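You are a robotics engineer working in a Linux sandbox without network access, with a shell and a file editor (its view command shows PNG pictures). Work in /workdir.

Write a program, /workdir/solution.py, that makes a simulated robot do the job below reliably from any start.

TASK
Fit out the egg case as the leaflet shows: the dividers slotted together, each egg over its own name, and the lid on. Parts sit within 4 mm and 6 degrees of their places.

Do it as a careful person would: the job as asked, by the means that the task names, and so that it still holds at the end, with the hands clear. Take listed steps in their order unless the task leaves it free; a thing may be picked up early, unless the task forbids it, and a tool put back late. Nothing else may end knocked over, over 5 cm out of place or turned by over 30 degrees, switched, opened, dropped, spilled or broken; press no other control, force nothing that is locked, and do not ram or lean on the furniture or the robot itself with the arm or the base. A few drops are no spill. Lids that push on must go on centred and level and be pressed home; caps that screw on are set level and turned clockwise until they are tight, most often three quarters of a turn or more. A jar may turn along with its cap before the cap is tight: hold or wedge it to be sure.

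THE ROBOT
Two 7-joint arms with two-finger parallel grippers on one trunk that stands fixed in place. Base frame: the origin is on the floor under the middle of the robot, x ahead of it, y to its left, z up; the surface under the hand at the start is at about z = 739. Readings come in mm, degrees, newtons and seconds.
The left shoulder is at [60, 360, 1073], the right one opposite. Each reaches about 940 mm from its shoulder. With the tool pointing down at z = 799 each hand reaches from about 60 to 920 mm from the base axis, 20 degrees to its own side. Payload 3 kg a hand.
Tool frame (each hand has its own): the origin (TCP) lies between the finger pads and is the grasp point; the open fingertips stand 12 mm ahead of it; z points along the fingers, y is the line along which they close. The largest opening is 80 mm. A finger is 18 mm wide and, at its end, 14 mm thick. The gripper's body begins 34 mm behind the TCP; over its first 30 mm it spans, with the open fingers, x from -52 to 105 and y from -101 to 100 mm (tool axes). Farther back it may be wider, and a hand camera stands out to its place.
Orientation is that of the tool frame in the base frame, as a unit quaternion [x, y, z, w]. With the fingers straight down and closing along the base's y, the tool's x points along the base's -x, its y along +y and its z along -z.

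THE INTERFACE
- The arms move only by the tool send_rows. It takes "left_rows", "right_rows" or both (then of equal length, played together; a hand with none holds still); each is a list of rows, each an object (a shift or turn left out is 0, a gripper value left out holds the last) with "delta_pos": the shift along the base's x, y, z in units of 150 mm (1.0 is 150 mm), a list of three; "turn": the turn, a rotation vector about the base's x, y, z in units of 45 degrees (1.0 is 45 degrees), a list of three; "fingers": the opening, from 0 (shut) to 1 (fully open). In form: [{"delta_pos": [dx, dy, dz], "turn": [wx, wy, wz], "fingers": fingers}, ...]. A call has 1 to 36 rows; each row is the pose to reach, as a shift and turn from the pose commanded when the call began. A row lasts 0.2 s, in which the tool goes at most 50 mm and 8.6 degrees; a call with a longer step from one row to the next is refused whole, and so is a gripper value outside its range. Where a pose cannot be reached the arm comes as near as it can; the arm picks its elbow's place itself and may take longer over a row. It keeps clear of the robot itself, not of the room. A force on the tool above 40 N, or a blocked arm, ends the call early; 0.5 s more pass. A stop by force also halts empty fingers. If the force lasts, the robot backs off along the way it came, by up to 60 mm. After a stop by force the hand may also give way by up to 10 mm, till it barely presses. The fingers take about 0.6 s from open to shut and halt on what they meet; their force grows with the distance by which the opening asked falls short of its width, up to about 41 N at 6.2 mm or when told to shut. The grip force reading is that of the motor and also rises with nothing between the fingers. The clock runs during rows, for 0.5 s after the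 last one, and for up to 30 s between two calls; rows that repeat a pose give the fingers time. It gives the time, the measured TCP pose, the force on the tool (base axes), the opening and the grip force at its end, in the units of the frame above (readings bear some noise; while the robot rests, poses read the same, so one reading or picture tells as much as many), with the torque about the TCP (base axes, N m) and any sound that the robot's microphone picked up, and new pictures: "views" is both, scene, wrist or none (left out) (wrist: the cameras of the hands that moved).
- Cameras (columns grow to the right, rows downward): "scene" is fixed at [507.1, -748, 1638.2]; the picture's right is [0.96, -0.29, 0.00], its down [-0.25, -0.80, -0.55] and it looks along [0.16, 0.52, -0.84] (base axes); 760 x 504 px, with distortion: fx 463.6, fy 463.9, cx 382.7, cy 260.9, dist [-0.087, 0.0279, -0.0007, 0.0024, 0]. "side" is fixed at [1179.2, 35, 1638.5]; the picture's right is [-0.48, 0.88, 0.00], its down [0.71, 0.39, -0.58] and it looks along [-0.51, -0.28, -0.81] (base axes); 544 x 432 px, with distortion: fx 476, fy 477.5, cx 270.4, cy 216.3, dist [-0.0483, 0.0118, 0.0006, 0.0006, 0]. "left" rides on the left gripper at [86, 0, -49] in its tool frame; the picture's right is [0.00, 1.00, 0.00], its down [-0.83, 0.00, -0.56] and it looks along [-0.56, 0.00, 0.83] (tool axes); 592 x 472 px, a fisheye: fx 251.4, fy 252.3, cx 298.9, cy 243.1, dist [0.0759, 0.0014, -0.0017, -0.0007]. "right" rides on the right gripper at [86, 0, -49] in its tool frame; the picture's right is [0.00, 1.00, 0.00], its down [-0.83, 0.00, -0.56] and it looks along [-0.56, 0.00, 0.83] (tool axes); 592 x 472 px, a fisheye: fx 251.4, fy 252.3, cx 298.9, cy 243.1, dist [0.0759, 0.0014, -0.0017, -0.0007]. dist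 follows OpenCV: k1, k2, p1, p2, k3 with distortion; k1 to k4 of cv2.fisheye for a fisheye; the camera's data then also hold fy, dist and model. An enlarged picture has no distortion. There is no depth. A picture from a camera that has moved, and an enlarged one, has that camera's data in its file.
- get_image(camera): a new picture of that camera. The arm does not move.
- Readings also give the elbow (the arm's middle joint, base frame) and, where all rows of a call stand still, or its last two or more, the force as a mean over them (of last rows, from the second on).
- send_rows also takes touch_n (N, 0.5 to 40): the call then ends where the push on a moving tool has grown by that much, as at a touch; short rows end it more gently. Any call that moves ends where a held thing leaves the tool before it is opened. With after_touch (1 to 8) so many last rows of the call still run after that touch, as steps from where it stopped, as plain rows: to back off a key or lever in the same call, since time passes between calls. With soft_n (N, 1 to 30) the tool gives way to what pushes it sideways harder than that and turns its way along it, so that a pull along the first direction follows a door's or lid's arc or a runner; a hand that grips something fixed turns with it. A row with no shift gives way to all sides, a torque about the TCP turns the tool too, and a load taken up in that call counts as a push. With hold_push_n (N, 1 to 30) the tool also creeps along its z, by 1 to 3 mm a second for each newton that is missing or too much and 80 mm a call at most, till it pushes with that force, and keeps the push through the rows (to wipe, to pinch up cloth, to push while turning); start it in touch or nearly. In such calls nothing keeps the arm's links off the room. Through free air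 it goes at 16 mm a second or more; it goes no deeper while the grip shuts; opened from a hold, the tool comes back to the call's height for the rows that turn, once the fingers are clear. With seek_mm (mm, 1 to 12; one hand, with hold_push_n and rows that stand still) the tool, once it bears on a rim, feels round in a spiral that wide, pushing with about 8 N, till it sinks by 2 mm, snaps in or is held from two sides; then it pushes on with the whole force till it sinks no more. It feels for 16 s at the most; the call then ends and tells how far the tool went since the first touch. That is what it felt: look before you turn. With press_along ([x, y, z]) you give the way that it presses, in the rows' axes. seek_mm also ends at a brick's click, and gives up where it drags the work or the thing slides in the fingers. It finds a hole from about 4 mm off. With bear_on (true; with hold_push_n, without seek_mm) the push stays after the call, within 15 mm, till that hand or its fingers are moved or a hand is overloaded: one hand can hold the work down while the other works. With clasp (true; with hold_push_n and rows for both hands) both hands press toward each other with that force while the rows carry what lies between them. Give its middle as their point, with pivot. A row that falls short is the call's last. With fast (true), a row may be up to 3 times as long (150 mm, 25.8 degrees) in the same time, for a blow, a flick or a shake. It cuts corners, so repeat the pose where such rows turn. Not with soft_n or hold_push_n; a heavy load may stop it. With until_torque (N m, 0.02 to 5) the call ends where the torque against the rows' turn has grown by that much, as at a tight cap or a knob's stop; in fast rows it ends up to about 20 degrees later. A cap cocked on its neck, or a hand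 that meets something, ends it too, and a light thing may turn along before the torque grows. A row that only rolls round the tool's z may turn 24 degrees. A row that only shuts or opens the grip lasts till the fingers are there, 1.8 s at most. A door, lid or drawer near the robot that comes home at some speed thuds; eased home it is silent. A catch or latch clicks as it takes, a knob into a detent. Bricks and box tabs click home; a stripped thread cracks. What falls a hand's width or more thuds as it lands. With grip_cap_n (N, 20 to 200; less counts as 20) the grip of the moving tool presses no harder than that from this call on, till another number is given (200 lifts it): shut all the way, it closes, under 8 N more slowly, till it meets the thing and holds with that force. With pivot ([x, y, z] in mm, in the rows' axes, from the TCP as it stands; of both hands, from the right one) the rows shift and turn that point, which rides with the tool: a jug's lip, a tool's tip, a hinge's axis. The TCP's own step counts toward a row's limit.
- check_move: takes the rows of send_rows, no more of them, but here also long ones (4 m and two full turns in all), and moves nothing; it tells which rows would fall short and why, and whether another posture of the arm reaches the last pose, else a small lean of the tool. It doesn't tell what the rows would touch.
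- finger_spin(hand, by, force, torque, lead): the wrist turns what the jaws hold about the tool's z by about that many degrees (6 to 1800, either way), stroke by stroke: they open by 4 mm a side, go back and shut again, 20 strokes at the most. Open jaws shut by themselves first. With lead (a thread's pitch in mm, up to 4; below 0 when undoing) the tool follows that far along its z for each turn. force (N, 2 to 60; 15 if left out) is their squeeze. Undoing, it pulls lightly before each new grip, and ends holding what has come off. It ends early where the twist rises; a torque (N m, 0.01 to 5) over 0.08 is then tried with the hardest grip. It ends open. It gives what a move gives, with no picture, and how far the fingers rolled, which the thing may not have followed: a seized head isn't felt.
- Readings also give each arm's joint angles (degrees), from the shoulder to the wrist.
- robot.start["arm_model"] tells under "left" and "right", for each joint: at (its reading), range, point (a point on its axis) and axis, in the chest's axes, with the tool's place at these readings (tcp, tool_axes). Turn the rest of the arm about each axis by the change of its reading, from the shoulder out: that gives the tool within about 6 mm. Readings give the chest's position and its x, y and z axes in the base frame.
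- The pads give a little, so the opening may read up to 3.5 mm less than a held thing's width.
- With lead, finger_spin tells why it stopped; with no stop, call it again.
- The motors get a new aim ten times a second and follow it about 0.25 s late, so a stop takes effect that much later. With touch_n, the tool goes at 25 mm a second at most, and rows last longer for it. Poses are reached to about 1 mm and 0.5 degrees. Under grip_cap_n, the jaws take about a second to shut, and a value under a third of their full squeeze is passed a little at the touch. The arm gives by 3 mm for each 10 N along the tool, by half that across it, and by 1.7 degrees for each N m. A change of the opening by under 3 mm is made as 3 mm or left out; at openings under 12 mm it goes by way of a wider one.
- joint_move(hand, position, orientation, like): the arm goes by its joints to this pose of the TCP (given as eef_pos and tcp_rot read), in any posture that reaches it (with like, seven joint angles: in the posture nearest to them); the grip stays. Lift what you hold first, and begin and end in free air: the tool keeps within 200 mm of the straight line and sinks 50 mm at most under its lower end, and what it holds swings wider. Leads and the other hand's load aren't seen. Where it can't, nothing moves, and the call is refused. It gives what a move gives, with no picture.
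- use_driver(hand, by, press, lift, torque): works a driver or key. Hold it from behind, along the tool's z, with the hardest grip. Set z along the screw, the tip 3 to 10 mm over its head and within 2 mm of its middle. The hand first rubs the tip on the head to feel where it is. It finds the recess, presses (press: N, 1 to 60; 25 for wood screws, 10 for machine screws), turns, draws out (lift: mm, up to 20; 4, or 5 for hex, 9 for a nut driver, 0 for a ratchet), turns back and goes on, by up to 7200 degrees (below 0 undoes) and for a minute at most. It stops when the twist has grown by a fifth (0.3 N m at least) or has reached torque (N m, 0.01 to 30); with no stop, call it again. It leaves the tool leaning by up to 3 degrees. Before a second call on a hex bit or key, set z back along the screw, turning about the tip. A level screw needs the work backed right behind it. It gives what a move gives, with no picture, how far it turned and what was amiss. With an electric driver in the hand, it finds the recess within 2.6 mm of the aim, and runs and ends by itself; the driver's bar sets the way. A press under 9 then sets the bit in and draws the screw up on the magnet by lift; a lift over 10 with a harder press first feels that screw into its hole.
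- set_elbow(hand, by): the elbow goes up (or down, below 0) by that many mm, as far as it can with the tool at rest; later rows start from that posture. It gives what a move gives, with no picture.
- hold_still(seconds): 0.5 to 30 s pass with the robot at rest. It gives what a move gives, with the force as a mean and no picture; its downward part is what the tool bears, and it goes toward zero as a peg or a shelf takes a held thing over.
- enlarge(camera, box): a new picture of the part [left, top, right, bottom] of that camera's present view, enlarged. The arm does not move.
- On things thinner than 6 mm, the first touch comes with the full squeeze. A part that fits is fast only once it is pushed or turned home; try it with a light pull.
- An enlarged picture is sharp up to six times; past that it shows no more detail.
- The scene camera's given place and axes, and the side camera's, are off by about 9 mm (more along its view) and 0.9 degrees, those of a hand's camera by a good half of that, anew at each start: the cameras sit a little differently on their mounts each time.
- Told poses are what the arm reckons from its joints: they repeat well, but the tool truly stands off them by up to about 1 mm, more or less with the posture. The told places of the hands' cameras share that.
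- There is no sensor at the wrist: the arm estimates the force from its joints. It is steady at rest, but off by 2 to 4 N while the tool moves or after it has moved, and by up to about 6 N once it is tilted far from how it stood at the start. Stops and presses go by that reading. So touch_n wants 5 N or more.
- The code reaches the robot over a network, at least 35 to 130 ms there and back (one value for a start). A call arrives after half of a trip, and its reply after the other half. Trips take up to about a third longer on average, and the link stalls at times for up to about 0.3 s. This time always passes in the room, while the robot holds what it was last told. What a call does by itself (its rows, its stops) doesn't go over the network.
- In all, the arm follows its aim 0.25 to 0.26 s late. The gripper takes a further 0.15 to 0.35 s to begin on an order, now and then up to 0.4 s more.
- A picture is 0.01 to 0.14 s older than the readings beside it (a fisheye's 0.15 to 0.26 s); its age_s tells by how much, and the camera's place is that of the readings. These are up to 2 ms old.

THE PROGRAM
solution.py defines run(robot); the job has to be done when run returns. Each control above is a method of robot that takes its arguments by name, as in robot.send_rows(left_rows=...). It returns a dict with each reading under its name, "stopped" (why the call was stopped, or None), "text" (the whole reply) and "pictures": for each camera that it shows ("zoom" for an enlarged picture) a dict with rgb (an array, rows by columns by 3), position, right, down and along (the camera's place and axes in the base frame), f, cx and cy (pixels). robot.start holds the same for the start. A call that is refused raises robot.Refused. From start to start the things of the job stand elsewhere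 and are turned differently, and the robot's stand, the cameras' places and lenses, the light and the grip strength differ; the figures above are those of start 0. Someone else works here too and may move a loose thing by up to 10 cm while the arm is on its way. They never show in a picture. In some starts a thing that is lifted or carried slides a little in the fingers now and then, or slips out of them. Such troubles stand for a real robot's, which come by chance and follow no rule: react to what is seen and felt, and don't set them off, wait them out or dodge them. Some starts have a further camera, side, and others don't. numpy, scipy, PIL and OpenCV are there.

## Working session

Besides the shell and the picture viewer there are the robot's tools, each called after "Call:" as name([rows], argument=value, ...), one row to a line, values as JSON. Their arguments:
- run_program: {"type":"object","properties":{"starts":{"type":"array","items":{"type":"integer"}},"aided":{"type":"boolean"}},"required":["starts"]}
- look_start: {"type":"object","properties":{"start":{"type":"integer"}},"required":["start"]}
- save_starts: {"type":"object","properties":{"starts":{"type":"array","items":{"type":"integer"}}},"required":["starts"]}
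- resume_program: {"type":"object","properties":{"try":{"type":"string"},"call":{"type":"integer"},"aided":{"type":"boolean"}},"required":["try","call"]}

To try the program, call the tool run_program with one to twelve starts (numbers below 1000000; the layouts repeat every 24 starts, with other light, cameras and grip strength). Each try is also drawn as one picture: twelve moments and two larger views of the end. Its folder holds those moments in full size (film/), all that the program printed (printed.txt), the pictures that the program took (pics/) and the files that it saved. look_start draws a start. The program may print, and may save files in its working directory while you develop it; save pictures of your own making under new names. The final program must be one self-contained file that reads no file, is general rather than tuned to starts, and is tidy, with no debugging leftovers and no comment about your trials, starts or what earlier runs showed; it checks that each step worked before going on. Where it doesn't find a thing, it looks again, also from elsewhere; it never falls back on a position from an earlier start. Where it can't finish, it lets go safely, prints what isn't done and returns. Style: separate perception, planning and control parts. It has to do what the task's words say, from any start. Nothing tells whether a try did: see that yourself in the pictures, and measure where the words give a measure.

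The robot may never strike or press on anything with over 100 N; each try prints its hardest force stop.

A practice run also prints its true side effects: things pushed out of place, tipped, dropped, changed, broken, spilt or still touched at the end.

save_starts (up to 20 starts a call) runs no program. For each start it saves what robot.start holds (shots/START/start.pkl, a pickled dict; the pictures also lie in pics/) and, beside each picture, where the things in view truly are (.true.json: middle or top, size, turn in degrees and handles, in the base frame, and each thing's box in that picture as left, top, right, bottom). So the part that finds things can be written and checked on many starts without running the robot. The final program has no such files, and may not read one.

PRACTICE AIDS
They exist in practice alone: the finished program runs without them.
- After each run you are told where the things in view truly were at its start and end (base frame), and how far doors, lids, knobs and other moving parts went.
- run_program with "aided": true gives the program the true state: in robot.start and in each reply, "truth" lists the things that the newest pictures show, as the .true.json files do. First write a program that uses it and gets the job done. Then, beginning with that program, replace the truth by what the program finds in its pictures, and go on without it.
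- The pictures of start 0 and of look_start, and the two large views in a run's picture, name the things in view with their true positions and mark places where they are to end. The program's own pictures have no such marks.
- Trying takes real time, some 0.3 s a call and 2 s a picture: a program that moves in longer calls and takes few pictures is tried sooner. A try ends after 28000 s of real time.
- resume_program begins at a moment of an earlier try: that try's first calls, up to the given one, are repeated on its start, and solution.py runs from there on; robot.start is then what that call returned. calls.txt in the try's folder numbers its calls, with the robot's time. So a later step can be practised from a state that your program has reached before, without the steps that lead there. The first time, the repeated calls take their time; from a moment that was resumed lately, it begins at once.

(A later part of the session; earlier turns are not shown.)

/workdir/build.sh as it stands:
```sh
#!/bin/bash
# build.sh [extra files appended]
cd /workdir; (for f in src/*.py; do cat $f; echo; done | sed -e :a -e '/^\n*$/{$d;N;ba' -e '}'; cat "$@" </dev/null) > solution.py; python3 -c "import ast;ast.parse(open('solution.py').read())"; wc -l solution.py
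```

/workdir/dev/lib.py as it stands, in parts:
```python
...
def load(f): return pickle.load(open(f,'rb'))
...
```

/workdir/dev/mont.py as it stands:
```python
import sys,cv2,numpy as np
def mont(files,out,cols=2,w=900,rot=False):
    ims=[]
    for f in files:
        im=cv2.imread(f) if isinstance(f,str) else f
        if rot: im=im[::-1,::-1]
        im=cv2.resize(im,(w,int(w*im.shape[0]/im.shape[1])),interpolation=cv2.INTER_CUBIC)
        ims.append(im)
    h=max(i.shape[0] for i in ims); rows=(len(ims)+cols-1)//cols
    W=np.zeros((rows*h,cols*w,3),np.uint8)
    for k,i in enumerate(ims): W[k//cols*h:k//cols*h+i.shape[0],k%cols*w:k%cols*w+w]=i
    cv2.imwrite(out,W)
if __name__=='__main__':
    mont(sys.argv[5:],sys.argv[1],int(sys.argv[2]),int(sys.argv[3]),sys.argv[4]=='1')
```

```bash
cd /workdir && cat src/45_grasps.py src/50_planner.py src/60_arm.py src/65_pilot.py
```

```text
# =============================================================================
# Planning: grasps and clearances
# =============================================================================

# `tool` is the tool's pose in the thing's frame, `width` what lies between the pads.
Grasp = collections.namedtuple("Grasp", "tool width cost")
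APPROACH_GAP, RELEASE_GAP = 8.0, 3.0  # how much wider than the thing the fingers stand


def grasp_at(point, width, yaw, pitch=0, roll=0, depth=0.0, cost=0.0):
    """The grasp that has a point of the thing `depth` ahead of the TCP, between the pads.

    The pitch leans the hand away from its camera, the roll toward one finger.
    """
    on_pad = depth * np.array([-0.5 * np.sin(np.radians(pitch)), 0, 1])
    tool = (frame(point, yaw * Z) @ frame(turn=roll * X) @ frame(turn=pitch * Y)
            @ DOWN @ frame(-on_pad))
    return Grasp(tool, width, cost + abs(pitch) / 10)


def egg_grasps(shape):
    for yaw, pitch in itertools.product((0, 180), (-15, 0, 15, 30, 45)):
        yield grasp_at(shape.centre, 2 * shape.half_length, yaw + 90, pitch, depth=8)
        for roll in (-12, -6, 0, 6, 12):
            yield grasp_at(shape.centre, 2 * shape.half_width, yaw, pitch, roll, depth=8)


def box_grasps():
    for yaw, pitch in itertools.product(range(0, 360, 15), (0, 20, 35, 45)):
        yield grasp_at(9 * Z, 2 * BOX_RADIUS, yaw, pitch, depth=5.5, cost=-3)


def divider_grasps(shape):
    """Grasps beside the slots; the camera should look down on the end on its side."""
    places = (26, 72) if shape is LONG_DIVIDER else (13.5,)
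    for place, sign, yaw, pitch, height in itertools.product(
            places, (-1, 1), (0, 180), (0, 12, 24), (20, 23, 26)):
        toward_camera = sign * np.cos(np.radians(yaw)) < 0
        end_in_view = shape.half_length - (place if toward_camera else -place) < 85
        yield grasp_at((sign * place, 0, height), DIVIDER_THICKNESS, yaw, pitch,
                       cost=place / 10 + (height - 20) / 2 + pitch / 6 + 8 * (not end_in_view))


def lid_grasps():
    for yaw, pitch in itertools.product(range(0, 360, 15), (0, 15, 30, 40, 48)):
        yield grasp_at((KNOB_FOOT + 4) * Z, 2 * KNOB_RADIUS, yaw, pitch,
                       depth=max(0, pitch - 30) / 3, cost=2 * abs(np.cos(np.radians(yaw))))


def case_grasps():
    end, side = np.add(CASE_OUT, CASE_IN) / 2
    walls = [((x, y * side), 0) for x in (-CELL_PITCH, 0, CELL_PITCH) for y in (-1, 1)]
    walls += [((x * end, 0), 90) for x in (-1, 1)]
    for (place, along), yaw, pitch in itertools.product(walls, (0, 180), (0, 15, 30)):
        yield grasp_at((*place, CASE_RIM - 3), CASE_OUT[0] - CASE_IN[0], along + yaw, pitch,
                       cost=length(place) / 20)


@functools.lru_cache(maxsize=None)
def grasps_of(shape):
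    if isinstance(shape, EggShape):
        own_box = [(shape.box_alone, np.eye(4))]
        return [grasp for grasp in egg_grasps(shape)
                if hand_overlap(grasp.tool, grasp.width, own_box, 0.5) < 0] + [*box_grasps()]
    if isinstance(shape, DividerShape):
        return list(divider_grasps(shape))
    return list(lid_grasps() if shape is LID else case_grasps())


def overlap(points, obstacles, margin):
    """How far the points must rise to be clear of all the (shape, pose) pairs."""
    return max((shape.overlap(pose, points, margin + 10 * (shape is LEAFLET))
                for shape, pose in obstacles), default=-np.inf)


def hand_overlap(tool, opening, obstacles, margin):
    return overlap(apply(tool, hand_shape(round(opening)).wireframe), obstacles, margin)


def way_in(tool):
    """The direction nearest to straight up in which the pads slide off what they held."""
    up = Z - tool[2, 1] * tool[:3, 1]
    return up / up[2]


class FloorPlan:
    """How far each spot of the table is from the nearest thing, and whether it bears."""
    CORNER, SIZE, CELL = np.array([200.0, -900.0]), (600, 900), 2.0

    def __init__(self, bench, *left_out):
        free = np.ones(self.SIZE, np.uint8)
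        for shape, pose in bench.others(*left_out):
            self.fill(free, apply(pose, shape.corners))
        beyond = self.fill(np.ones(self.SIZE, np.uint8), bench.outline)
        self.room, self.overhang = (self.CELL * cv2.distanceTransform(mask, cv2.DIST_L2, 5)
                                    for mask in (free, beyond))

    def cells(self, points):
        cells = np.rint((points[..., :2] - self.CORNER) / self.CELL).astype(np.int32)
        return np.clip(cells, 0, np.subtract(self.SIZE, 1), dtype=np.int32)

    def fill(self, mask, points):
        return cv2.fillConvexPoly(mask, cv2.convexHull(self.cells(points)[:, ::-1].copy()), 0)

    def under(self, layer, shape, poses):
        """The values of a layer under a shape, for each of a stack of poses."""
        half = shape.corners[:, :2].max(axis=0)
        foot = block(*(np.linspace(-size, size, int(size / 7)) for size in half), (0,))
        if isinstance(shape, EggShape):
            foot = BOX_RADIUS * circle(12)
        cells = self.cells(apply_each(poses, foot))
        return layer[cells[..., 0], cells[..., 1]]

# =============================================================================
# Planning: which hand takes a thing, by which grasp and to where
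# =============================================================================

# `goal` is the thing's pose at the release: in the frame of the case for a
# move that `fits` a part, else in the base frame.
Move = collections.namedtuple("Move", "thing side grasp goal fits")
Seating = collections.namedtuple("Seating", "grasp seat cost")
RELAY_COST, SHIFT_COST = 12.0, 25.0
FITTING_SLACK = 12.0


class Planner:
    def __init__(self, bench, reaches):
        self.bench, self.reaches = bench, reaches
        self.seatings = functools.lru_cache(maxsize=None)(self.find_seatings)

    def find_seatings(self, part):
        """The grasps that get a part into the case, each with the lowest pose it allows.

        Walls and dividers leave the fingers no room beside an egg, so an egg is let
        go above its place. Of the grasps, those with the least fall are kept.
        """
        earlier = self.bench.parts[:self.bench.parts.index(part)]
        inside = [(CASE, np.eye(4))] + [(each.shape, each.seats[0]) for each in earlier]
        fixed = [pair for pair in inside if not isinstance(pair[0], EggShape)]
        found = []
        for grasp, seat in itertools.product(grasps_of(part.shape), part.seats):
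            tool, opening = seat @ grasp.tool, grasp.width + RELEASE_GAP
            fall = max(0.0, hand_overlap(tool, opening, fixed, 0.8 if part.is_egg else 1.5),
                       hand_overlap(tool, grasp.width, inside[len(fixed):], 0.5))
            found.append((fall, Seating(grasp, shifted(seat, fall * Z), grasp.cost + fall)))
        allowed = min(fall for fall, _ in found) + 6 * part.is_egg
        return [seating for fall, seating in found if fall <= allowed]

    def has_room(self, thing, pose, grasp):
        """Whether the open hand fits round the thing if that stands at this pose."""
        tool = pose @ grasp.tool
        hand = apply(tool, hand_shape(round(grasp.width + APPROACH_GAP)).wireframe)
        body = hand[(hand - tool[:3, 3]) @ tool[:3, 2] < -30]
        return (hand[:, 2].min() > self.bench.table + 1
                and overlap(hand, self.bench.others(thing), 1.5) < 0
                and overlap(body, [(thing.shape, pose)], 1.5) < 0)

    def fittings(self, part, poses, case):
        """The costs of taking a part from each pose into the case, by (side, seating)."""
        for (side, reach), seating in itertools.product(self.reaches.items(), self.seatings(part)):
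            tool = seating.grasp.tool
            putting = seating.cost + reach.strain(case @ seating.seat @ tool, FITTING_SLACK)
            move = Move(part, side, seating.grasp, seating.seat, fits=True)
            yield reach.strain(poses @ tool), putting, move

    def fitting(self, part, pose):
        """The best move that takes a part from a pose straight into the case, if there is one."""
        options = [(taking + putting, move)
                   for taking, putting, move in self.fittings(part, pose, self.bench.case.pose)]
        return next((move for cost, move in sorted(options, key=lambda option: option[0])
                     if cost < np.inf and self.has_room(part, pose, move.grasp)), None)

    def carries(self, thing, spots):
        """The costs of taking a thing to each spot, by (side, grasp)."""
        options = []
        for (side, reach), grasp in itertools.product(self.reaches.items(), grasps_of(thing.shape)):
            taking = grasp.cost + reach.strain(thing.pose @ grasp.tool)
            if taking < np.inf and self.has_room(thing, thing.pose, grasp):
                options.append((taking + reach.strain(spots @ grasp.tool), side, grasp))
        return options

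    def best_carry(self, thing, spots, spot_costs, suits):
        """The cheapest move to one of the spots that has room and suits, with its cost."""
        options = self.carries(thing, spots)
        costs = np.array([cost for cost, _, _ in options]).reshape(-1, len(spots)) + spot_costs
        for _ in range(400):
            if not np.any(costs < np.inf):
                break
            option, spot = np.unravel_index(costs.argmin(), costs.shape)
            _, side, grasp = options[option]
            if not self.has_room(thing, spots[spot], grasp):
                costs[option, spot] = np.inf
            elif not suits(spots[spot]):
                costs[:, spot] = np.inf
            else:
                return Move(thing, side, grasp, spots[spot], fits=False), costs[option, spot]
        return None, np.inf

    def spots_round(self, thing, span, step, turns):
        shifts = np.arange(-span, span + 1, step)
        changes = block(shifts, shifts, turns)
        x, y, yaw = (changes + (*thing.pose[:2, 3], yaw_of(thing.pose))).T
        return standing(x, y, self.bench.table, yaw), changes

    def relay(self, part, clear_of=None):
        """A move that sets a part down where some hand can take it on into the case."""
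        plan = FloorPlan(self.bench, part)
        spots, changes = self.spots_round(part, 480, 20, np.arange(-180, 180, 30))
        room = plan.under(plan.room, part.shape, spots).min(axis=1)
        free = (room > 10) & (plan.under(plan.overhang, part.shape, spots).max(axis=1) < 1)
        for pose in (clear_of.thing.pose, clear_of.goal) if clear_of else ():
            free &= length((spots - pose)[:, :2, 3]) > clear_of.thing.shape.radius + 80
        spots, changes, room = spots[free], changes[free], room[free]
        if not len(spots):
            return None
        onward = np.min([taking + putting for taking, putting, _
                         in self.fittings(part, spots, self.bench.case.pose)], axis=0)
        costs = onward + 100 / room + length(changes) / 100
        return self.best_carry(part, spots, costs, lambda spot: self.fitting(part, spot))[0]

    def work_at(self, spots, parts):
        """What it would cost to fit the parts with the case at each of the spots."""
        total = 0.0
        for part in parts:
            costs = [putting + (taking if part.is_divider else min(taking, RELAY_COST))
                     for taking, putting, _ in self.fittings(part, part.pose, spots)]
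            best = np.min(costs, axis=0)
            # Later parts may wait for the case to be moved once more.
            total = total + (best if part is parts[0] else np.minimum(best, 3 * SHIFT_COST))
        return total

    def case_slide(self, parts, suits):
        """The slide of the case to where the parts are easiest to fit, with its cost."""
        case = self.bench.case
        plan = FloorPlan(self.bench, case, *self.bench.contents(case))
        spots, changes = self.spots_round(case, 240, 12, np.arange(-27, 28, 9))
        room_now = plan.under(plan.room, CASE, case.pose).min()
        borne = plan.under(plan.overhang, CASE, spots).max(axis=1) < 20
        spots, changes = spots[borne], changes[borne]
        for share in np.linspace(1, 0.1, 10):
            x, y, yaw = (share * changes + (*case.pose[:2, 3], yaw_of(case.pose))).T
            room = plan.under(plan.room, CASE, standing(x, y, 0, yaw)).min(axis=1)
            free = room >= (12 if share == 1 else min(8, room_now - 2))
            spots, changes = spots[free], changes[free]
        if not len(spots):
            return None, np.inf
        loose = np.array([part.pose[:3, 3] for part in parts if part.is_egg]).reshape(-1, 3)
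        beside = np.abs(apply_each(np.linalg.inv(spots), loose)[..., :2]) - CASE_OUT
        crowding = np.sum(np.maximum(0, 70 - length(np.maximum(beside, 0))), axis=1) / 4
        costs = self.work_at(spots, parts) + crowding + length(changes) / 15 + SHIFT_COST
        return self.best_carry(case, spots, costs, suits)

    def within_reach(self, part, spot):
        """Whether the hands could get on with a part if the case stood at this spot."""
        with self.bench.supposing(self.bench.case, spot):
            return (self.work_at(spot, [part]) < np.inf
                    and bool((self.fitting if part.is_divider else self.carries)(part, part.pose)))

    def plain_move(self, parts):
        """A move of the first of the parts, or of the case, that gets that part on."""
        part, case = parts[0], self.bench.case
        suits = functools.partial(self.within_reach, part)
        staying = self.work_at(case.pose, parts) if suits(case.pose) else np.inf
        if staying == np.inf or not self.bench.contents(case):
            move, cost = self.case_slide(parts, suits)
            if cost < staying or staying == np.inf:
                return move
        return self.fitting(part, part.pose) or self.relay(part)

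    def next_move(self, parts):
        """A plain move, else one that takes a later part out of the way of a plain move."""
        if move := self.plain_move(parts):
            return move
        for other in parts[1:]:
            if not other.is_divider:
                with self.bench.supposing(other, shifted(other.pose, -2000 * X)):
                    wanted = self.plain_move([part for part in parts if part is not other])
                if wanted and (move := self.relay(other, wanted)):
                    return move
        return None

# =============================================================================
# Control: one arm with its fingers and its camera
# =============================================================================

ROW_TIME, ROW_SHIFT, ROW_TURN, CALL_ROWS = 0.2, 46.0, 7.5, 36
FULL_OPENING, PAD_GIVE = 80.0, 1.3


class Setback(Exception):
    """A step did not work out. The job may look again and have another go."""


class Arm:
    def __init__(self, robot, side):
        self.robot, self.side = robot, side
        self.reach = Reach(robot.start, side)
        self.mount = frame((86, 0, -49))
        self.mount[:3, :3] = CAMERA_AXES
        self.load, self.hold = None, None  # the thing in the fingers and its pose there
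        self.note(robot.start)
        self.aim = self.pose.copy()        # the pose last commanded

    def note(self, reply):
        self.pose = frame(reply[self.side + "_eef_pos"])
        self.pose[:3, :3] = Rotation.from_quat(reply[self.side + "_tcp_rot"]).as_matrix()
        self.opening = reply[self.side + "_width"]
        self.force = np.array(reply[self.side + "_ft_force"])
        self.stopped = reply["stopped"]

    def send(self, rows, **options):
        try:
            self.note(self.robot.send_rows(**{self.side + "_rows": rows}, **options))
        except self.robot.Refused as refusal:
            raise Setback(f"the {self.side} arm refused a move: {refusal}") from refusal

    def play(self, poses, opening=None, **options):
        """Go through the poses, one a row, in as few calls as may be, or until stopped."""
        poses = list(poses)
        while poses:
            rows, turn = [], np.zeros(3)
            while poses and len(rows) < CALL_ROWS and length(turn) < 130:
                last = poses.pop(0)
                shift, turn = step_between(self.aim, last)
                rows.append({"delta_pos": (shift / 150).tolist(), "turn": (turn / 45).tolist()})
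                if opening is not None:
                    rows[-1]["fingers"] = opening / FULL_OPENING
            self.send(rows, **options)
            self.aim = self.pose.copy() if self.stopped else last
            if self.stopped:
                return
            dbg('   off', *step_between(last, self.pose))

    def way(self, start, end, row_shift=ROW_SHIFT, eased=True):
        """Poses for the rows of a straight move that keeps the wrist within its range."""
        first, last = (np.r_[pose[:3, 3], self.reach.yaw(pose), lean_of(pose)]
                       for pose in (start, end))
        change = last - first
        rows = max(length(change[:3]) / row_shift,
                   (length(change[3:]) + 0.4 * length(change[4:])) / ROW_TURN)
        speeds = np.ones(max(1, int(np.ceil(rows))))
        if eased:
            speeds = np.convolve(speeds, (1, 1, 1))
        stations = first + np.cumsum(speeds)[:, None] / speeds.sum() * change
        return [tool_pose(station[:3], station[3], station[4:]) for station in stations]

    def move(self, *stations, opening=None, row_shift=ROW_SHIFT):
        """Move through free air by way of the stations and come to rest at the last."""
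        poses = []
        for start, end in zip((self.aim, *stations), stations):
            poses += self.way(start, end, row_shift)
        self.play(poses + poses[-1:], opening)
        if not self.stopped and not self.is_at(stations[-1], 2.5):
            self.aim = self.pose.copy()
            self.play(self.way(self.aim, stations[-1], row_shift))
        if self.stopped or not self.is_at(stations[-1], 6.0):
            raise Setback(f"the {self.side} hand did not get through")
        # Readings scatter about the true command; part of the gap is taken as drift.
        self.aim = stepped(self.aim, *(0.4 * gap for gap in step_between(self.aim, self.pose)))

    def is_at(self, pose, tolerance):
        shift, turn = step_between(self.pose, pose)
        return max(length(shift), 1.5 * length(turn)) < tolerance

    def feel(self, end, force=6.0, speed=15.0):
        """Move slowly toward a pose. Tells whether something was touched on the way."""
        poses = self.way(self.aim, end, speed * ROW_TIME, eased=False)
        self.play(poses + poses[-1:], touch_n=force)
        return bool(self.stopped)

    def creep(self, end):
        """Feel the way to a pose, trying again after a touch. Returns the way that is left."""
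        left = np.inf
        while self.feel(end, speed=25 if left == np.inf else 10):
            before, left = left, length((end - self.pose)[:3, 3])
            if left < 1.0 or left > before - 0.8:
                return left
        return 0.0

    def press(self, force):
        """Press down on what the hand touches and ease off again."""
        start = self.aim
        if not self.feel(shifted(start, -0.9 * force * Z), force, speed=8):
            self.play([start] * 2)

    def wiggle(self, reach, turn):
        """Bear down lightly while circling and turning a little to and fro."""
        phases = np.linspace(0, np.pi, CALL_ROWS)
        self.play(stepped(self.aim, size * reach * np.r_[np.cos(9 * phase), np.sin(9 * phase), 0]
                          - 1.8 * Z, np.sin(4 * phase) * turn * Z)
                  for phase, size in zip(phases, np.sin(phases)))

    def set_fingers(self, opening, **options):
        self.send([{"fingers": min(opening / FULL_OPENING, 1.0)}], **options)

    def look(self, points=None):
        """A view from the hand's camera, enlarged round the points if there are any."""
        if points is None:
            picture = self.robot.get_image(camera=self.side)["pictures"][self.side]
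            self.lens = Lens(picture)
        else:
            box = self.lens.box_round(apply(inverse(self.pose @ self.mount), points))
            picture = self.robot.enlarge(camera=self.side, box=box)["pictures"]["zoom"]
        # The camera's axes are told more finely than the tool's.
        self.pose[:3, :3] = told_camera_pose(picture)[:3, :3] @ CAMERA_AXES.T
        tool = self.pose.copy()
        return View(picture, tool @ self.mount, tool,
                    [(hand_shape(round(self.opening)).in_view, tool)])

# =============================================================================
# Control: getting about over the table
# =============================================================================

SIDES = {"left": 1, "right": -1}


class Pilot:
    """Moves one hand at a time, clear of the things and of the other arm."""

    def __init__(self, arms, bench):
        self.arms, self.bench = arms, bench

    def travel(self, arm, target, opening=None):
        """Rise as far as the things on the way demand, cross over and come down."""
        points = hand_shape(round(max(opening or 0, arm.opening))).wireframe
        if arm.load:
            points = np.vstack([points, apply(arm.hold, arm.load.shape.wireframe)])
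        obstacles = self.bench.others(arm.load)
        way = arm.way(arm.aim, target, 12.0, eased=False)
        level = max(pose[2, 3] + overlap(apply(pose, points), obstacles, 8.0) for pose in way) + 3
        rise, over = (shifted(pose, max(0.0, level - pose[2, 3]) * Z)
                      for pose in (arm.aim, target))
        stations = [station for station, last in ((rise, arm.aim), (over, target))
                    if station[2, 3] > last[2, 3]]
        arm.move(*stations, target, opening=opening)

    def park(self, arm):
        rest = tool_pose(arm.reach.shoulder + (390, 120 * SIDES[arm.side], -70))
        if length(rest[:3, 3] - arm.pose[:3, 3]) > 20:
            self.travel(arm, rest)

    def use(self, side):
        """One arm, after the other has made way."""
        for arm in self.arms.values():
            if arm.side != side:
                self.park(arm)
        return self.arms[side]

    def above(self, arm, point, height, turn=0.0, standoff=-30.0):
        """A pose within easy reach from which the hand's camera sees a point."""
        pose = tool_pose(point + height * Z, arm.reach.bearing(frame(point)) + turn)
        pose = shifted(pose, standoff * pose[:3, 0])
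        back = unit((arm.reach.shoulder - pose[:3, 3]) * (1, 1, 0))
        poses = [shifted(pose, way * back) for way in range(0, 600, 5)]
        return next((each for each in poses if arm.reach.slack(each) > 25), poses[-1])
```

```bash
cd /workdir && cat src/70_scout.py src/75_handling.py src/90_job.py dev/debug.py dev/resume.sh
```

```text
# =============================================================================
# Control: taking the cameras to where they see, and keeping the bench up to date
# =============================================================================

TOLD_TABLE = 739.0  # about; only to begin the search with
LOOKOUTS = ((600, -110, 0), (540, 40, -20), (620, -190, 25))  # from the left shoulder: x, y, yaw
GOOD_FIT = 0.5


class Scout:
    def __init__(self, pilot, bench):
        self.pilot, self.arms, self.bench = pilot, list(pilot.arms.values()), bench
        self.dots = None

    def nearest_arm(self, pose):
        return min(self.arms, key=lambda arm: length(arm.pose[:2, 3] - pose[:2, 3]))

    def overviews(self):
        """Pairs of views from above, each pair from another place."""
        for x, y, yaw in LOOKOUTS:
            for arm in sorted(self.arms, key=lambda arm: SIDES[arm.side] * arm.pose[1, 3]):
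                sign = SIDES[arm.side]
                lookout = tool_pose(arm.reach.shoulder + (x, sign * y, -60), sign * yaw)
                self.pilot.travel(arm, lookout, None if arm.load else FULL_OPENING)
            yield [arm.look() for arm in self.arms]

    def survey(self):
        """Find the table's height, how the cameras sit and where everything stands."""
        bench = self.bench
        for views in self.overviews():
            fits = [fit_pose(CASE, pose, [view], (9, 9, 8, 0, 0, 2)) for view in views
                    for pose in likely_poses(CASE, [PlanView([view], TOLD_TABLE)], 2)]
            case, quality = max(fits, key=lambda fit: fit[1])
            if quality > GOOD_FIT and self.calibrate(case):
                break
        else:
            raise Setback("the case was not found")
        for views in self.overviews():
            plans = [PlanView([view], bench.table) for view in views]
            for thing in (bench.case, bench.lid):
                self.search(thing, plans)
            self.search_rack(plans)
            self.search_eggs(plans)
            self.search_leaflet(views)
            if all(thing.pose is not None for thing in bench.things):
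                break
        bench.outline = np.vstack([apply(pose, shape.corners) for shape, pose in bench.others()])

    def calibrate(self, case):
        tables, all_views = [], []
        for side in SIDES:
            arm, views = self.pilot.use(side), []
            for turn, standoff in ((75, 100), (15, -30), (-45, 100)):
                lookout = self.pilot.above(arm, case[:3, 3], 165, -SIDES[side] * turn, standoff)
                self.pilot.travel(arm, lookout, FULL_OPENING)
                views.append(arm.look(apply(case, 1.1 * CASE.corners)))
            self.pilot.park(arm)
            arm.set_fingers(64.0)
            pads = arm.look(apply(arm.pose, block((-14, 14), (-54, 54), (-14, 20))))
            mount, case, quality = fit_mount(arm.mount, pads, arm.opening, views[::-1], case)
            dbg('mount', side, p6(mount @ inverse(arm.mount)), p6(case), quality)
            if quality < 0.6:
                return False
            arm.mount = mount
            all_views += views
            tables.append(case[2, 3])
        self.bench.table, self.bench.case.pose = np.mean(tables), case
        self.dots = dot_tints(all_views, case)
        return True

    def inspect(self, thing, guess, arm=None, doubt=4.0):
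        """Look closely for an upright thing near a guess; note its pose if it is there."""
        shape, others = thing.shape, self.bench.others(thing)
        view = (arm or self.nearest_arm(guess)).look(apply(guess, shape.corners))
        turn = np.degrees(doubt / shape.radius)
        pose, quality = fit_pose(shape, guess, [view], (doubt, doubt, 0.5, 0, 0, turn), others)
        dbg('inspect', thing.name, p6(inverse(guess) @ pose), round(quality, 2))
        if quality > GOOD_FIT:
            self.bench.update(thing, levelled(pose, guess[2, 3]))
        return quality > GOOD_FIT

    def measure(self, arm, thing):
        """Whether a thing still stands where it did; if so, note exactly where."""
        foot = self.bench.table + (RACK_TOP if thing.home is self.bench.rack else 0)
        return self.inspect(thing, levelled(thing.pose, foot), arm, doubt=2.5)

    def search(self, thing, plans, arm=None):
        """Find a thing, at its last place or elsewhere in the plans."""
        if thing.pose is not None and self.measure(arm, thing):
            return True
        if thing.is_egg:
            return self.search_egg(thing, plans, arm)
        return any(self.inspect(thing, pose, arm) for pose in likely_poses(thing.shape, plans, 3))

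    def search_rack(self, plans):
        rack = self.bench.rack
        for pose in likely_poses(RACK, plans, 3) if rack.pose is None else ():
            for guess in (pose, pose @ frame(turn=180 * Z)):
                first = self.bench.dividers[0]
                if self.inspect(first, guess @ frame((0, RACK_SLOTS[0], RACK_TOP))):
                    rack.pose = first.pose @ frame((0, -RACK_SLOTS[0], -RACK_TOP))
                    for divider, y in zip(self.bench.dividers, RACK_SLOTS):
                        divider.pose, divider.home = rack.pose @ frame((0, y, RACK_TOP)), rack
                    return

    def egg_sightings(self, plans, count, known, arm=None):
        """Close views of what look like eggs, away from the known things: (view, pose, tint)."""
        shape = EGGS["nightjar"]  # of middling size
        for place in likely_poses(shape, plans, count):
            if overlap(place[None, :3, 3], known, 5.0) < 0:
                view = (arm or self.nearest_arm(place)).look(apply(place, 1.3 * shape.corners))
                pose, quality = fit_egg(shape, place, view, known)
                dbg('   egg?', p6(pose), round(quality, 2), egg_tint(view, pose))
                if quality > 0.35:
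                    yield Sighting(view, pose, egg_tint(view, pose))

    def search_eggs(self, plans):
        """Find the eggs and tell which is which by the coloured dots at the names."""
        eggs = self.bench.eggs
        if all(egg.pose is not None for egg in eggs):
            return
        known = self.bench.others(*eggs)
        seen = list(itertools.islice(self.egg_sightings(plans, 16, known), len(eggs)))
        named = name_eggs([egg.shape for egg in eggs], self.dots, seen, known) if seen else ()
        for index, pose, quality, colour in named:
            dbg('egg', eggs[index].name, p6(pose), round(quality, 2), colour - self.dots[index])
            eggs[index].pose, eggs[index].tint = pose if quality > 0.6 else None, colour

    def search_egg(self, egg, plans, arm):
        known = self.bench.others(egg)
        for view, place, colour in self.egg_sightings(plans, 12, known, arm):
            if min(self.bench.eggs, key=lambda each: length(each.tint - colour)) is egg:
                pose, quality = fit_egg(egg.shape, place, view, known)
                if quality > GOOD_FIT:
                    egg.pose = pose
                    return True
        return False

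    def search_leaflet(self, views):
        bench = self.bench
        known = bench.others(bench.leaflet)
        fits = [fit_pose(LEAFLET, pose, views, (10, 6, 0, 0, 0, 2), known)
                for pose in likely_poses(LEAFLET, [PlanView(views, bench.table)], 20)
                if pose[0, 3] > bench.case.pose[0, 3]
                and overlap(apply(pose, LEAFLET.wireframe), known, 0.0) < 0]
        pose, quality = max(fits, key=lambda fit: fit[1], default=(None, 0))
        dbg('leaflet', pose is not None and p6(pose), round(quality, 2))
        if quality > GOOD_FIT:
            bench.leaflet.pose = pose

    def find_again(self, arm, thing):
        """Look for a thing from above its last place, then from further off."""
        self.pilot.travel(arm, self.pilot.above(arm, thing.pose[:3, 3], 190),
                          None if arm.load else FULL_OPENING)
        if self.search(thing, [PlanView([arm.look()], self.bench.table)], arm):
            return
        for views in self.overviews():
            if self.search(thing, [PlanView([view], self.bench.table) for view in views]):
                return
        raise Setback(f"the {thing.name} was not found again")

    def watch_load(self, arm):
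        """Whether the load is seen in the fingers; if so, note how it lies there."""
        load = arm.load
        view = arm.look(apply(arm.pose @ arm.hold, load.shape.corners))
        firm = np.array((0.5, 0.3, 0.5, 0, 0.5, 0.8) if load.is_divider else (1, 0.6, 1, 1, 1, 2))
        fits = [fit_pose(load.shape, view.tool @ arm.hold, [view], firm + slide,
                         self.bench.others(load), axes=view.tool)
                for slide in (0, np.array((3, 0, 3, 0, 5, 0)))]
        dbg('hold', load.name, *(f'{p6(inverse(view.tool) @ pose @ inverse(arm.hold))} {quality:.2f}' for pose, quality in fits))
        pose, quality = fits[int(fits[1][1] > fits[0][1] + 0.04)]
        if quality > 0.4:
            arm.hold = inverse(view.tool) @ pose
        load.pose = arm.pose @ arm.hold
        return quality > 0.4

    def check(self, arm, part):
        """Whether a part that was let go in the case sits at its place."""
        bench = self.bench
        self.measure(arm, bench.case)
        view = arm.look(apply(part.pose, part.shape.corners))
        turn = np.degrees(2 / part.shape.radius)
        part.pose, quality = fit_pose(part.shape, part.pose, [view], (2, 2, 1.5, turn / 2, turn / 2, turn),
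                                      bench.others(part))
        dbg('check', part.name, p6(inverse(bench.case.pose @ part.seats[0]) @ part.pose), round(quality, 2))
        shift, turn = bench.misfit(part)
        return quality > 0.4 and shift < 3.3 and turn < 5

# =============================================================================
# Control: taking, carrying and fitting things
# =============================================================================

class Handler:
    def __init__(self, pilot, scout, bench):
        self.pilot, self.scout, self.bench = pilot, scout, bench

    def take(self, move):
        """Grip a thing, after a last look at it from just above."""
        arm, thing, grasp = self.pilot.use(move.side), move.thing, move.grasp
        planned = thing.pose @ grasp.tool
        self.pilot.travel(arm, shifted(planned, 40 * way_in(planned)), grasp.width + APPROACH_GAP)
        if not self.scout.measure(arm, thing):
            self.scout.find_again(arm, thing)
            raise Setback(f"the {thing.name} was not where it had been")
        tool = thing.pose @ grasp.tool
        arm.move(shifted(tool, 26 * way_in(tool)))
        if arm.creep(tool) > 2.5:
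            raise Setback(f"the hand met something on its way to the {thing.name}")
        dbg('grasp err', *step_between(tool, arm.pose))
        arm.set_fingers(0.0)
        if not -4 < arm.opening - grasp.width < 2 or arm.opening < 0.4:
            raise Setback(f"the fingers did not get hold of the {thing.name}")
        arm.load, arm.hold = thing, inverse(arm.pose) @ thing.pose
        arm.hold[1, 3] = inverse(grasp.tool)[1, 3]  # the pads centre it
        return arm

    def lift(self, arm, height):
        width = arm.opening
        arm.load.home = None
        arm.move(shifted(arm.aim, height * Z), row_shift=12)
        if arm.opening < width - 1.5:
            raise Setback(f"the {arm.load.name} slipped out of the fingers")

    def let_go(self, arm, gap):
        """Open the fingers a little and draw them off upward."""
        if arm.load:
            self.bench.update(arm.load, arm.pose @ arm.hold)
        arm.load = None
        arm.set_fingers(arm.opening + PAD_GIVE + gap)
        arm.move(shifted(arm.aim, 45 * way_in(arm.pose)), row_shift=12)

    def slide_case(self, move):
        arm = self.take(move)
        arm.move(levelled(move.goal, self.bench.case.pose[2, 3]) @ inverse(arm.hold), row_shift=8)
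        self.let_go(arm, APPROACH_GAP)
        if not self.scout.measure(arm, self.bench.case):
            self.scout.find_again(arm, self.bench.case)

    def relay(self, move):
        arm, part = self.take(move), move.thing
        self.lift(arm, 15)
        tool = move.goal @ inverse(arm.hold)
        self.pilot.travel(arm, shifted(tool, 15 * Z))
        arm.creep(shifted(tool, -1 * Z))
        self.let_go(arm, APPROACH_GAP - 2)
        if not self.scout.measure(arm, part):
            self.scout.find_again(arm, part)

    def aim(self, arm, seat, height):
        return shifted(self.bench.case.pose @ seat @ inverse(arm.hold), height * Z)

    def line_up(self, arm, seat, height):
        """Bring the load straight over its seat, by eye."""
        width = arm.opening
        for _ in range(4):
            self.pilot.travel(arm, self.aim(arm, seat, height))
            if arm.opening < width - 2:
                raise Setback(f"the {arm.load.name} slipped out of the fingers")
            if not self.scout.watch_load(arm):
                raise Setback(f"the {arm.load.name} is not seen in the fingers")
            if not self.scout.measure(arm, self.bench.case):
                self.scout.find_again(arm, self.bench.case)
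            elif arm.is_at(self.aim(arm, seat, height), 4.0):
                dbg('miss', *step_between(self.aim(arm, seat, height), arm.pose))
                return arm.move(self.aim(arm, seat, height - 3))
        raise Setback(f"the {arm.load.name} could not be lined up")

    def fit(self, move):
        arm, part = self.take(move), move.thing
        self.lift(arm, 15)
        seat = levelled(move.goal, part.seats[0][2, 3])
        if part.is_egg:
            self.lay_egg(arm, seat)
        else:
            self.insert(arm, seat, 56 if part.is_divider else 30)
        part.pose, part.home = self.bench.case.pose @ seat, self.bench.case
        if not self.scout.check(arm, part):
            print('not seated?', part.name)

    def lay_egg(self, arm, seat):
        self.line_up(arm, seat, 58)
        fall = hand_overlap(self.aim(arm, seat, 0), arm.opening + PAD_GIVE + RELEASE_GAP,
                            self.bench.others(*self.bench.eggs), 0.8)
        dbg('fall', fall)
        arm.creep(self.aim(arm, seat, max(fall, 0)))
        dbg('release err', *step_between(self.aim(arm, seat, fall), arm.pose))
        self.let_go(arm, RELEASE_GAP)

    def insert(self, arm, seat, height):
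        """Lower the load to its seat and press it home."""
        for _ in range(3):
            self.line_up(arm, seat, height)
            if self.sink(arm, seat):
                break
            arm.move(self.aim(arm, seat, height), row_shift=8)
        else:
            raise Setback(f"the {arm.load.name} would not go in")
        arm.press(12 if arm.load.is_divider else 26)
        dbg('pressed', self.height(arm, seat), SPY.last['stopped'])
        self.let_go(arm, APPROACH_GAP - 2)

    def height(self, arm, seat):
        return arm.pose[2, 3] - self.aim(arm, seat, 0)[2, 3]

    def sink(self, arm, seat):
        """Lower the load onto its seat, wiggling it wherever it catches."""
        caught_at, reach = np.inf, 0.0
        while reach < 2.5:
            touched = arm.feel(self.aim(arm, seat, -6), speed=12)
            height = self.height(arm, seat)
            dbg('sunk', touched, round(height, 2), *step_between(self.aim(arm, seat, height), arm.pose))
            if height < 3.5:
                return True
            caught_at, reach = height, 1.3 if height < caught_at - 4 else reach + 0.7
            if reach < 2.5:
                dbg('WIGGLE')
                arm.wiggle(reach, np.degrees(0.6 * reach / arm.load.shape.radius))
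        return False

# =============================================================================
# The job
# =============================================================================

class Job:
    def __init__(self, robot):
        self.bench = Bench()
        self.arms = {side: Arm(robot, side) for side in SIDES}
        self.planner = Planner(self.bench, {side: arm.reach for side, arm in self.arms.items()})
        self.pilot = Pilot(self.arms, self.bench)
        self.scout = Scout(self.pilot, self.bench)
        self.handler = Handler(self.pilot, self.scout, self.bench)

    def advance(self, part):
        """Do the next thing that brings a part nearer to its place."""
        waiting = self.bench.parts[self.bench.parts.index(part):]
        move = self.planner.next_move(waiting)
        if not move:
            raise Setback(f"no hand can bring the {part.name} to its place")
        dbg('== move', move.thing.name, move.side, move.fits, p6(move.grasp.tool @ DOWN), p6(move.goal))
        if move.fits:
            self.handler.fit(move)
        elif move.thing is self.bench.case:
            self.handler.slide_case(move)
        else:
            self.handler.relay(move)

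    def run(self):
        self.scout.survey()
        for part in self.bench.parts:
            for _ in range(4):
                if part.home is self.bench.case:
                    break
                try:
                    self.advance(part)
                except Setback as setback:
                    print(setback)
                    dbg('SETBACK', setback)
                    if 'was not where' not in str(setback):
                        for arm in self.arms.values():
                            arm.look()
                        return


def run(robot):
    Job(robot).run()

# ---- development wrapper (never part of the final file) ----
import pickle as _pk, time as _time
np.set_printoptions(precision=2, suppress=True, linewidth=200)
_N0 = 0; _LOG = open('log.txt', 'w'); _T0 = _time.time()
def dbg(*a): print(*a, file=_LOG, flush=True)
def p6(T): return np.r_[T[:3, 3], turn_of(T)]
class _Spy:
    def __init__(s, robot):
        s.r = robot; s.start = robot.start; s.Refused = robot.Refused; s.n = _N0; s.last = robot.start; s.truth = robot.start.get('truth')
        global SPY; SPY = s
    def __getattr__(s, name):
        f = getattr(s.r, name)
        def call(**kw):
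            r = f(**kw); s.n += 1
            if r.get('truth'): s.truth = r['truth']
            if name in ('get_image', 'enlarge'):
                p = dict(list(r['pictures'].values())[0]); rgb = p.pop('rgb')
                cv2.imwrite(f'v{s.n:04d}.jpg', rgb[..., ::-1], [cv2.IMWRITE_JPEG_QUALITY, 97, cv2.IMWRITE_JPEG_SAMPLING_FACTOR, cv2.IMWRITE_JPEG_SAMPLING_FACTOR_444])
                with open('views.pkl', 'ab') as o:
                    _pk.dump(dict(n=s.n, pic=p, cam=kw['camera'], box=kw.get('box'), truth=r.get('truth'), state=_state(), last={k: v for k, v in s.last.items() if k not in ('pictures', 'truth', 'text', 'arm_model')}), o)
                dbg(f'#{s.n}', name, kw)
            elif 'clock' in r:
                s.last = r
                for h in ('left', 'right'):
                    if h + '_rows' in kw or kw.get('hand') == h:
                        extra = [l for l in r['text'].split('\n') if 'sound' in l or 'heard' in l or 'short' in l]
                        dbg(f'#{s.n}', r['clock'], h[0], len(kw.get(h + '_rows', ())), {k: v for k, v in kw.items() if 'rows' not in k} or '', r[h + '_eef_pos'], 'F', r[h + '_ft_force'], 'w', r[h + '_width'], 'q', [int(v) for v in r[h + '_joint angles']], (r['stopped'] or '')[:130], *extra)
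            return r
        return call
def _state():
    j = JOB
    return dict(mount={h: a.mount for h, a in j.arms.items()}, hold={h: (a.load.name, a.hold) for h, a in j.arms.items() if a.load}, table=j.bench.table, outline=j.bench.outline, dots=j.scout.dots,
                things={t.name: (t.pose, t.home and t.home.name, t.tint) for t in j.bench.things})
_init = Job.__init__
def _spy_init(self, robot):
    global JOB; JOB = self
    _init(self, robot)
Job.__init__ = _spy_init
_advance = Job.advance
def _spy_advance(self, *a):
    with open('steps.pkl', 'ab') as o: _pk.dump((SPY.n, _state()), o)
    dbg('== step at call', SPY.n)
    return _advance(self, *a)
Job.advance = _spy_advance
def _restore(j, st):
    b = j.bench; b.table, b.outline, j.scout.dots = st['table'], st['outline'], st['dots']
    by = {t.name: t for t in b.things}
    for n, (pose, home, tint) in st['things'].items(): by[n].pose, by[n].home, by[n].tint = pose, by.get(home), tint
    for h, a in j.arms.items():
        a.mount = st['mount'][h]
        if h in st['hold']: a.load, a.hold = by[st['hold'][h][0]], st['hold'][h][1]
        a.look()
_run = run
def run(robot):
    _run(_Spy(robot)); print('real', round(_time.time() - _T0))
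#!/bin/bash
# resume.sh run call [extra files]
cd /workdir; run=$1; n=$2; shift 2
python3 - $run $n > /tmp/resume.py <<'P'
import sys,pickle
run,n=sys.argv[1],int(sys.argv[2]); st=None
def each(f):
    with open(f,'rb') as o:
        while True:
            try: yield pickle.load(o)
            except EOFError: return
for k,s in each(f'runs/{run}/steps.pkl'):
    if k==n: st=s
if st is None: st=[d['state'] for d in each(f'runs/{run}/views.pkl') if d['n']>n][0]
print(f"Scout.survey = lambda self: _restore(JOB, _pk.loads({pickle.dumps(st)!r}))")
print(f"_N0 = {n}")
P
./build.sh dev/debug.py /tmp/resume.py "$@"
```

```bash
cd /workdir && sed -n 222,245p src/10_shapes.py; cat dev/lib.py dev/ed.py dev/lg.sh dev/sec.sh; ls runs | tail -30; ls runs/012_start2 runs/012_start2/film; python3 - <<'P'
import pickle
s=pickle.load(open('shots/0/start.pkl','rb'))
import numpy as np
np.set_printoptions(precision=2,suppress=True)
for k,v in s['arm_model']['right'].items(): print(k,v)
print([k for k in s])
P
```

```text
        return np.vstack([shell[shell[:, 2] > BOX_HEIGHT + 1],
                          below[~self.egg_alone.hides(eye, below[:, :3], 1.0)]])


class LidShape(Shape):
    def __init__(self):
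        out_x, out_y = CASE_OUT
        in_x, in_y = out_x - LID_BAR, out_y - LID_BAR
        solids = [drum(KNOB_RADIUS, LID_GLASS, KNOB_TOP)]
        for sign in (-1, 1):
            solids += [block((sign * in_x, sign * out_x), (-out_y, out_y), (LID_LIP, LID_TOP)),
                       block((-out_x, out_x), (sign * in_y, sign * out_y), (LID_LIP, LID_TOP))]
        super().__init__(solids, [rectangle(in_x + 0.2, in_y + 0.2, LID_TOP - 0.2),
                                  rectangle(out_x - 0.1, out_y - 0.1, LID_LIP + 0.3, BRIGHTER)],
                         [rectangle(out_x - 0.2, out_y - 0.2, LID_TOP - 0.3)])
        self.knob = np.vstack([drum(KNOB_RADIUS, KNOB_FOOT, KNOB_TOP - 2.5, 32),
                               drum(KNOB_RADIUS - 0.7, KNOB_FOOT, KNOB_TOP - 0.8, 32),
                               drum(KNOB_RADIUS - 2.5, KNOB_FOOT, KNOB_TOP, 32)])

    def edges(self, eye):
        fixed = self.fixed_edges[~self.hides(eye, self.fixed_edges[:, :3], -0.25)]
        beside = np.sum(unit(eye - fixed[:, :3]) * fixed[:, 6:9], axis=1) > 0.1
        rim = against_table(self.rim, eye)
        return np.vstack([fixed[beside | (fixed[:, 9] == EITHER)], outline(self.knob, eye, 32),
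import glob,pickle,sys
for _f in sorted(glob.glob('/workdir/src/[0-8]*.py')): exec(compile(open(_f).read(),_f,'exec'))
np.set_printoptions(precision=2,suppress=True,linewidth=200)
from mont import mont
def load(f): return pickle.load(open(f,'rb'))
def p6(T): return np.r_[T[:3,3],turn_of(T)]
def draw(view,items,screens=(),im=None):
    if im is None: im=np.ascontiguousarray(view.image[...,::-1].astype(np.uint8))
    for shape,pose in items:
        e=shape.edges(apply(inverse(pose),view.pose[:3,3])); P=apply(pose,e[:,:3])
        if not isinstance(shape,HandShape): P=P[view.sees(P,screens)]
        for u in view.project(P): cv2.circle(im,tuple(int(round(v*16)) for v in u),16,(0,255,0),-1,cv2.LINE_AA,4)
    return im
TOLD={'left':(85.65,.5,-48.4),'right':(84.7,1,-47.7)}
def told_mount(h):
    M=frame(TOLD[h]); M[:3,:3]=CAMERA_AXES; return M
def hview(d,mount=None,h=None):
    h=h or d['cam']; M=told_mount(h); tool=told_camera_pose(d['pic'])@inverse(M)
    w=d['last'][h+'_width']
    return View(d['pic'],tool@(M if mount is None else mount),tool,[(hand_shape(round(w)).in_view,tool)])
def views(run):
    out=[]
    with open(f'/workdir/runs/{run}/views.pkl','rb') as f:
        while True:
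            try: d=pickle.load(f)
            except EOFError: break
            d['file']=f'/workdir/runs/{run}/v{d["n"]:04d}.jpg'; out.append(d)
    return out
def nominal():
    M=frame((86,0,-49)); M[:3,:3]=CAMERA_AXES; return M
def mkview(d,mount=None):
    p=dict(d['pic']); p['rgb']=cv2.imread(d['file'])[...,::-1]; h=d['cam']
    tool=frame(d['last'][h+'_eef_pos']); tool[:3,:3]=told_camera_pose(p)[:3,:3]@CAMERA_AXES.T
    if mount is None: mount=d['state']['mount'][h] if d.get('state') else nominal()
    return View(p,tool@mount,tool,[(hand_shape(round(d['last'][h+'_width'])).in_view,tool)])
def tpose(t): return frame((*t['centre'][:2],t['foot_top_z'][0]),t['yaw']*Z)
def sub(f,a,b):
    f='/workdir/'+f
    s=open(f).read(); assert s.count(a)==1,(f,a,s.count(a)); open(f,'w').write(s.replace(a,b))
def cut(f,a,z,b):
    """replace from a up to (not including) z (None: to the end)"""
    f='/workdir/'+f
    s=open(f).read(); assert s.count(a)==1,(f,a,s.count(a)); i=s.index(a); j=len(s) if z is None else s.index(z,i+1)
    open(f,'w').write(s[:i]+b+s[j:])
#!/bin/bash
# lg.sh run : log without routine calls
grep -v -E "^#[0-9]+ (enlarge|get_image)" /workdir/runs/$1/log.txt | sed -E 's/ q \[[^]]*\]//; s/stopped in row ([0-9]+) \([a-z]+ hand\): the force on the tool/STOP\1/; s/ +/ /g' | cut -c1-${2:-150}
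sec () 
{ 
    dev/lg.sh $1 ${3:-140} | grep -v "^ off" | awk -v p="$2" '/^== move/{on=($0 ~ p)} on' | grep -v "step at"
}
005_start0
006_start0
007_start1
007_start11
007_start12
007_start13
007_start14
007_start15
007_start2
007_start3
007_start5
007_start6
007_start8
007_start9
008_start5
009_start5
010_start0
010_start5
011_start0
011_start5
012_start0
012_start1
012_start19
012_start2
012_start3
012_start4
012_start6
012_start7
012_start8
012_start9
runs/012_start2:
calls.txt
film
film.png
log.txt
pics
printed.txt
solution.py
steps.pkl
v0003.jpg
v0004.jpg
v0007.jpg
v0009.jpg
v0011.jpg
v0014.jpg
v0016.jpg
v0018.jpg
v0020.jpg
v0023.jpg
v0026.jpg
v0027.jpg
v0028.jpg
v0029.jpg
v0030.jpg
v0031.jpg
v0032.jpg
v0033.jpg
v0034.jpg
v0035.jpg
v0036.jpg
v0037.jpg
v0038.jpg
v0041.jpg
v0048.jpg
v0051.jpg
v0057.jpg
v0058.jpg
views.pkl

runs/012_start2/film:
00_0s.png
01_9s.png
02_23s.png
03_30s.png
04_36s.png
05_48s.png
06_53s.png
07_74s.png
08_84s.png
09_93s.png
10_104s.png
11_105s.png
at [0.63, -19.3, -0.06, 138.38, -0.02, 60.83, 0.45]
range [[-164.0, 164.0], [-99.0, 99.0], [-164.0, 164.0], [6.0, 174.0], [-164.0, 164.0], [-33.0, 179.0], [-209.0, 119.0]]
point [[60.0, -360.0, 0.0], [60.0, -360.0, 0.0], [-44.4, -361.2, 298.2], [33.4, -360.4, 325.5], [409.1, -356.6, 211.0], [409.1, -356.6, 211.0], [497.2, -355.6, 104.1]]
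axis [[0.0, 0.0, 1.0], [-0.0111, 0.9999, 0.0], [-0.3305, -0.0037, 0.9438], [-0.0101, 1.0, 0.0003], [0.8739, 0.009, -0.486], [-0.0102, 1.0, 0.0001], [0.0015, 0.0001, -1.0]]
slides [False, False, False, False, False, False, False]
tcp [497.4, -355.6, 4.1]
tool_axes [[-1.0, -0.0024, -0.0015], [-0.0024, 1.0, 0.0001], [0.0015, 0.0001, -1.0]]
['stopped', 'text', 'clock', 'left_eef_pos', 'left_tcp_rot', 'left_ft_force', 'left_ft_torque', 'left_width', 'left_grip_force', 'left_joint angles', 'left_elbow', 'right_eef_pos', 'right_tcp_rot', 'right_ft_force', 'right_ft_torque', 'right_width', 'right_grip_force', 'right_joint angles', 'right_elbow', 'chest position', 'chest axes', 'pictures', 'arm_model']
```

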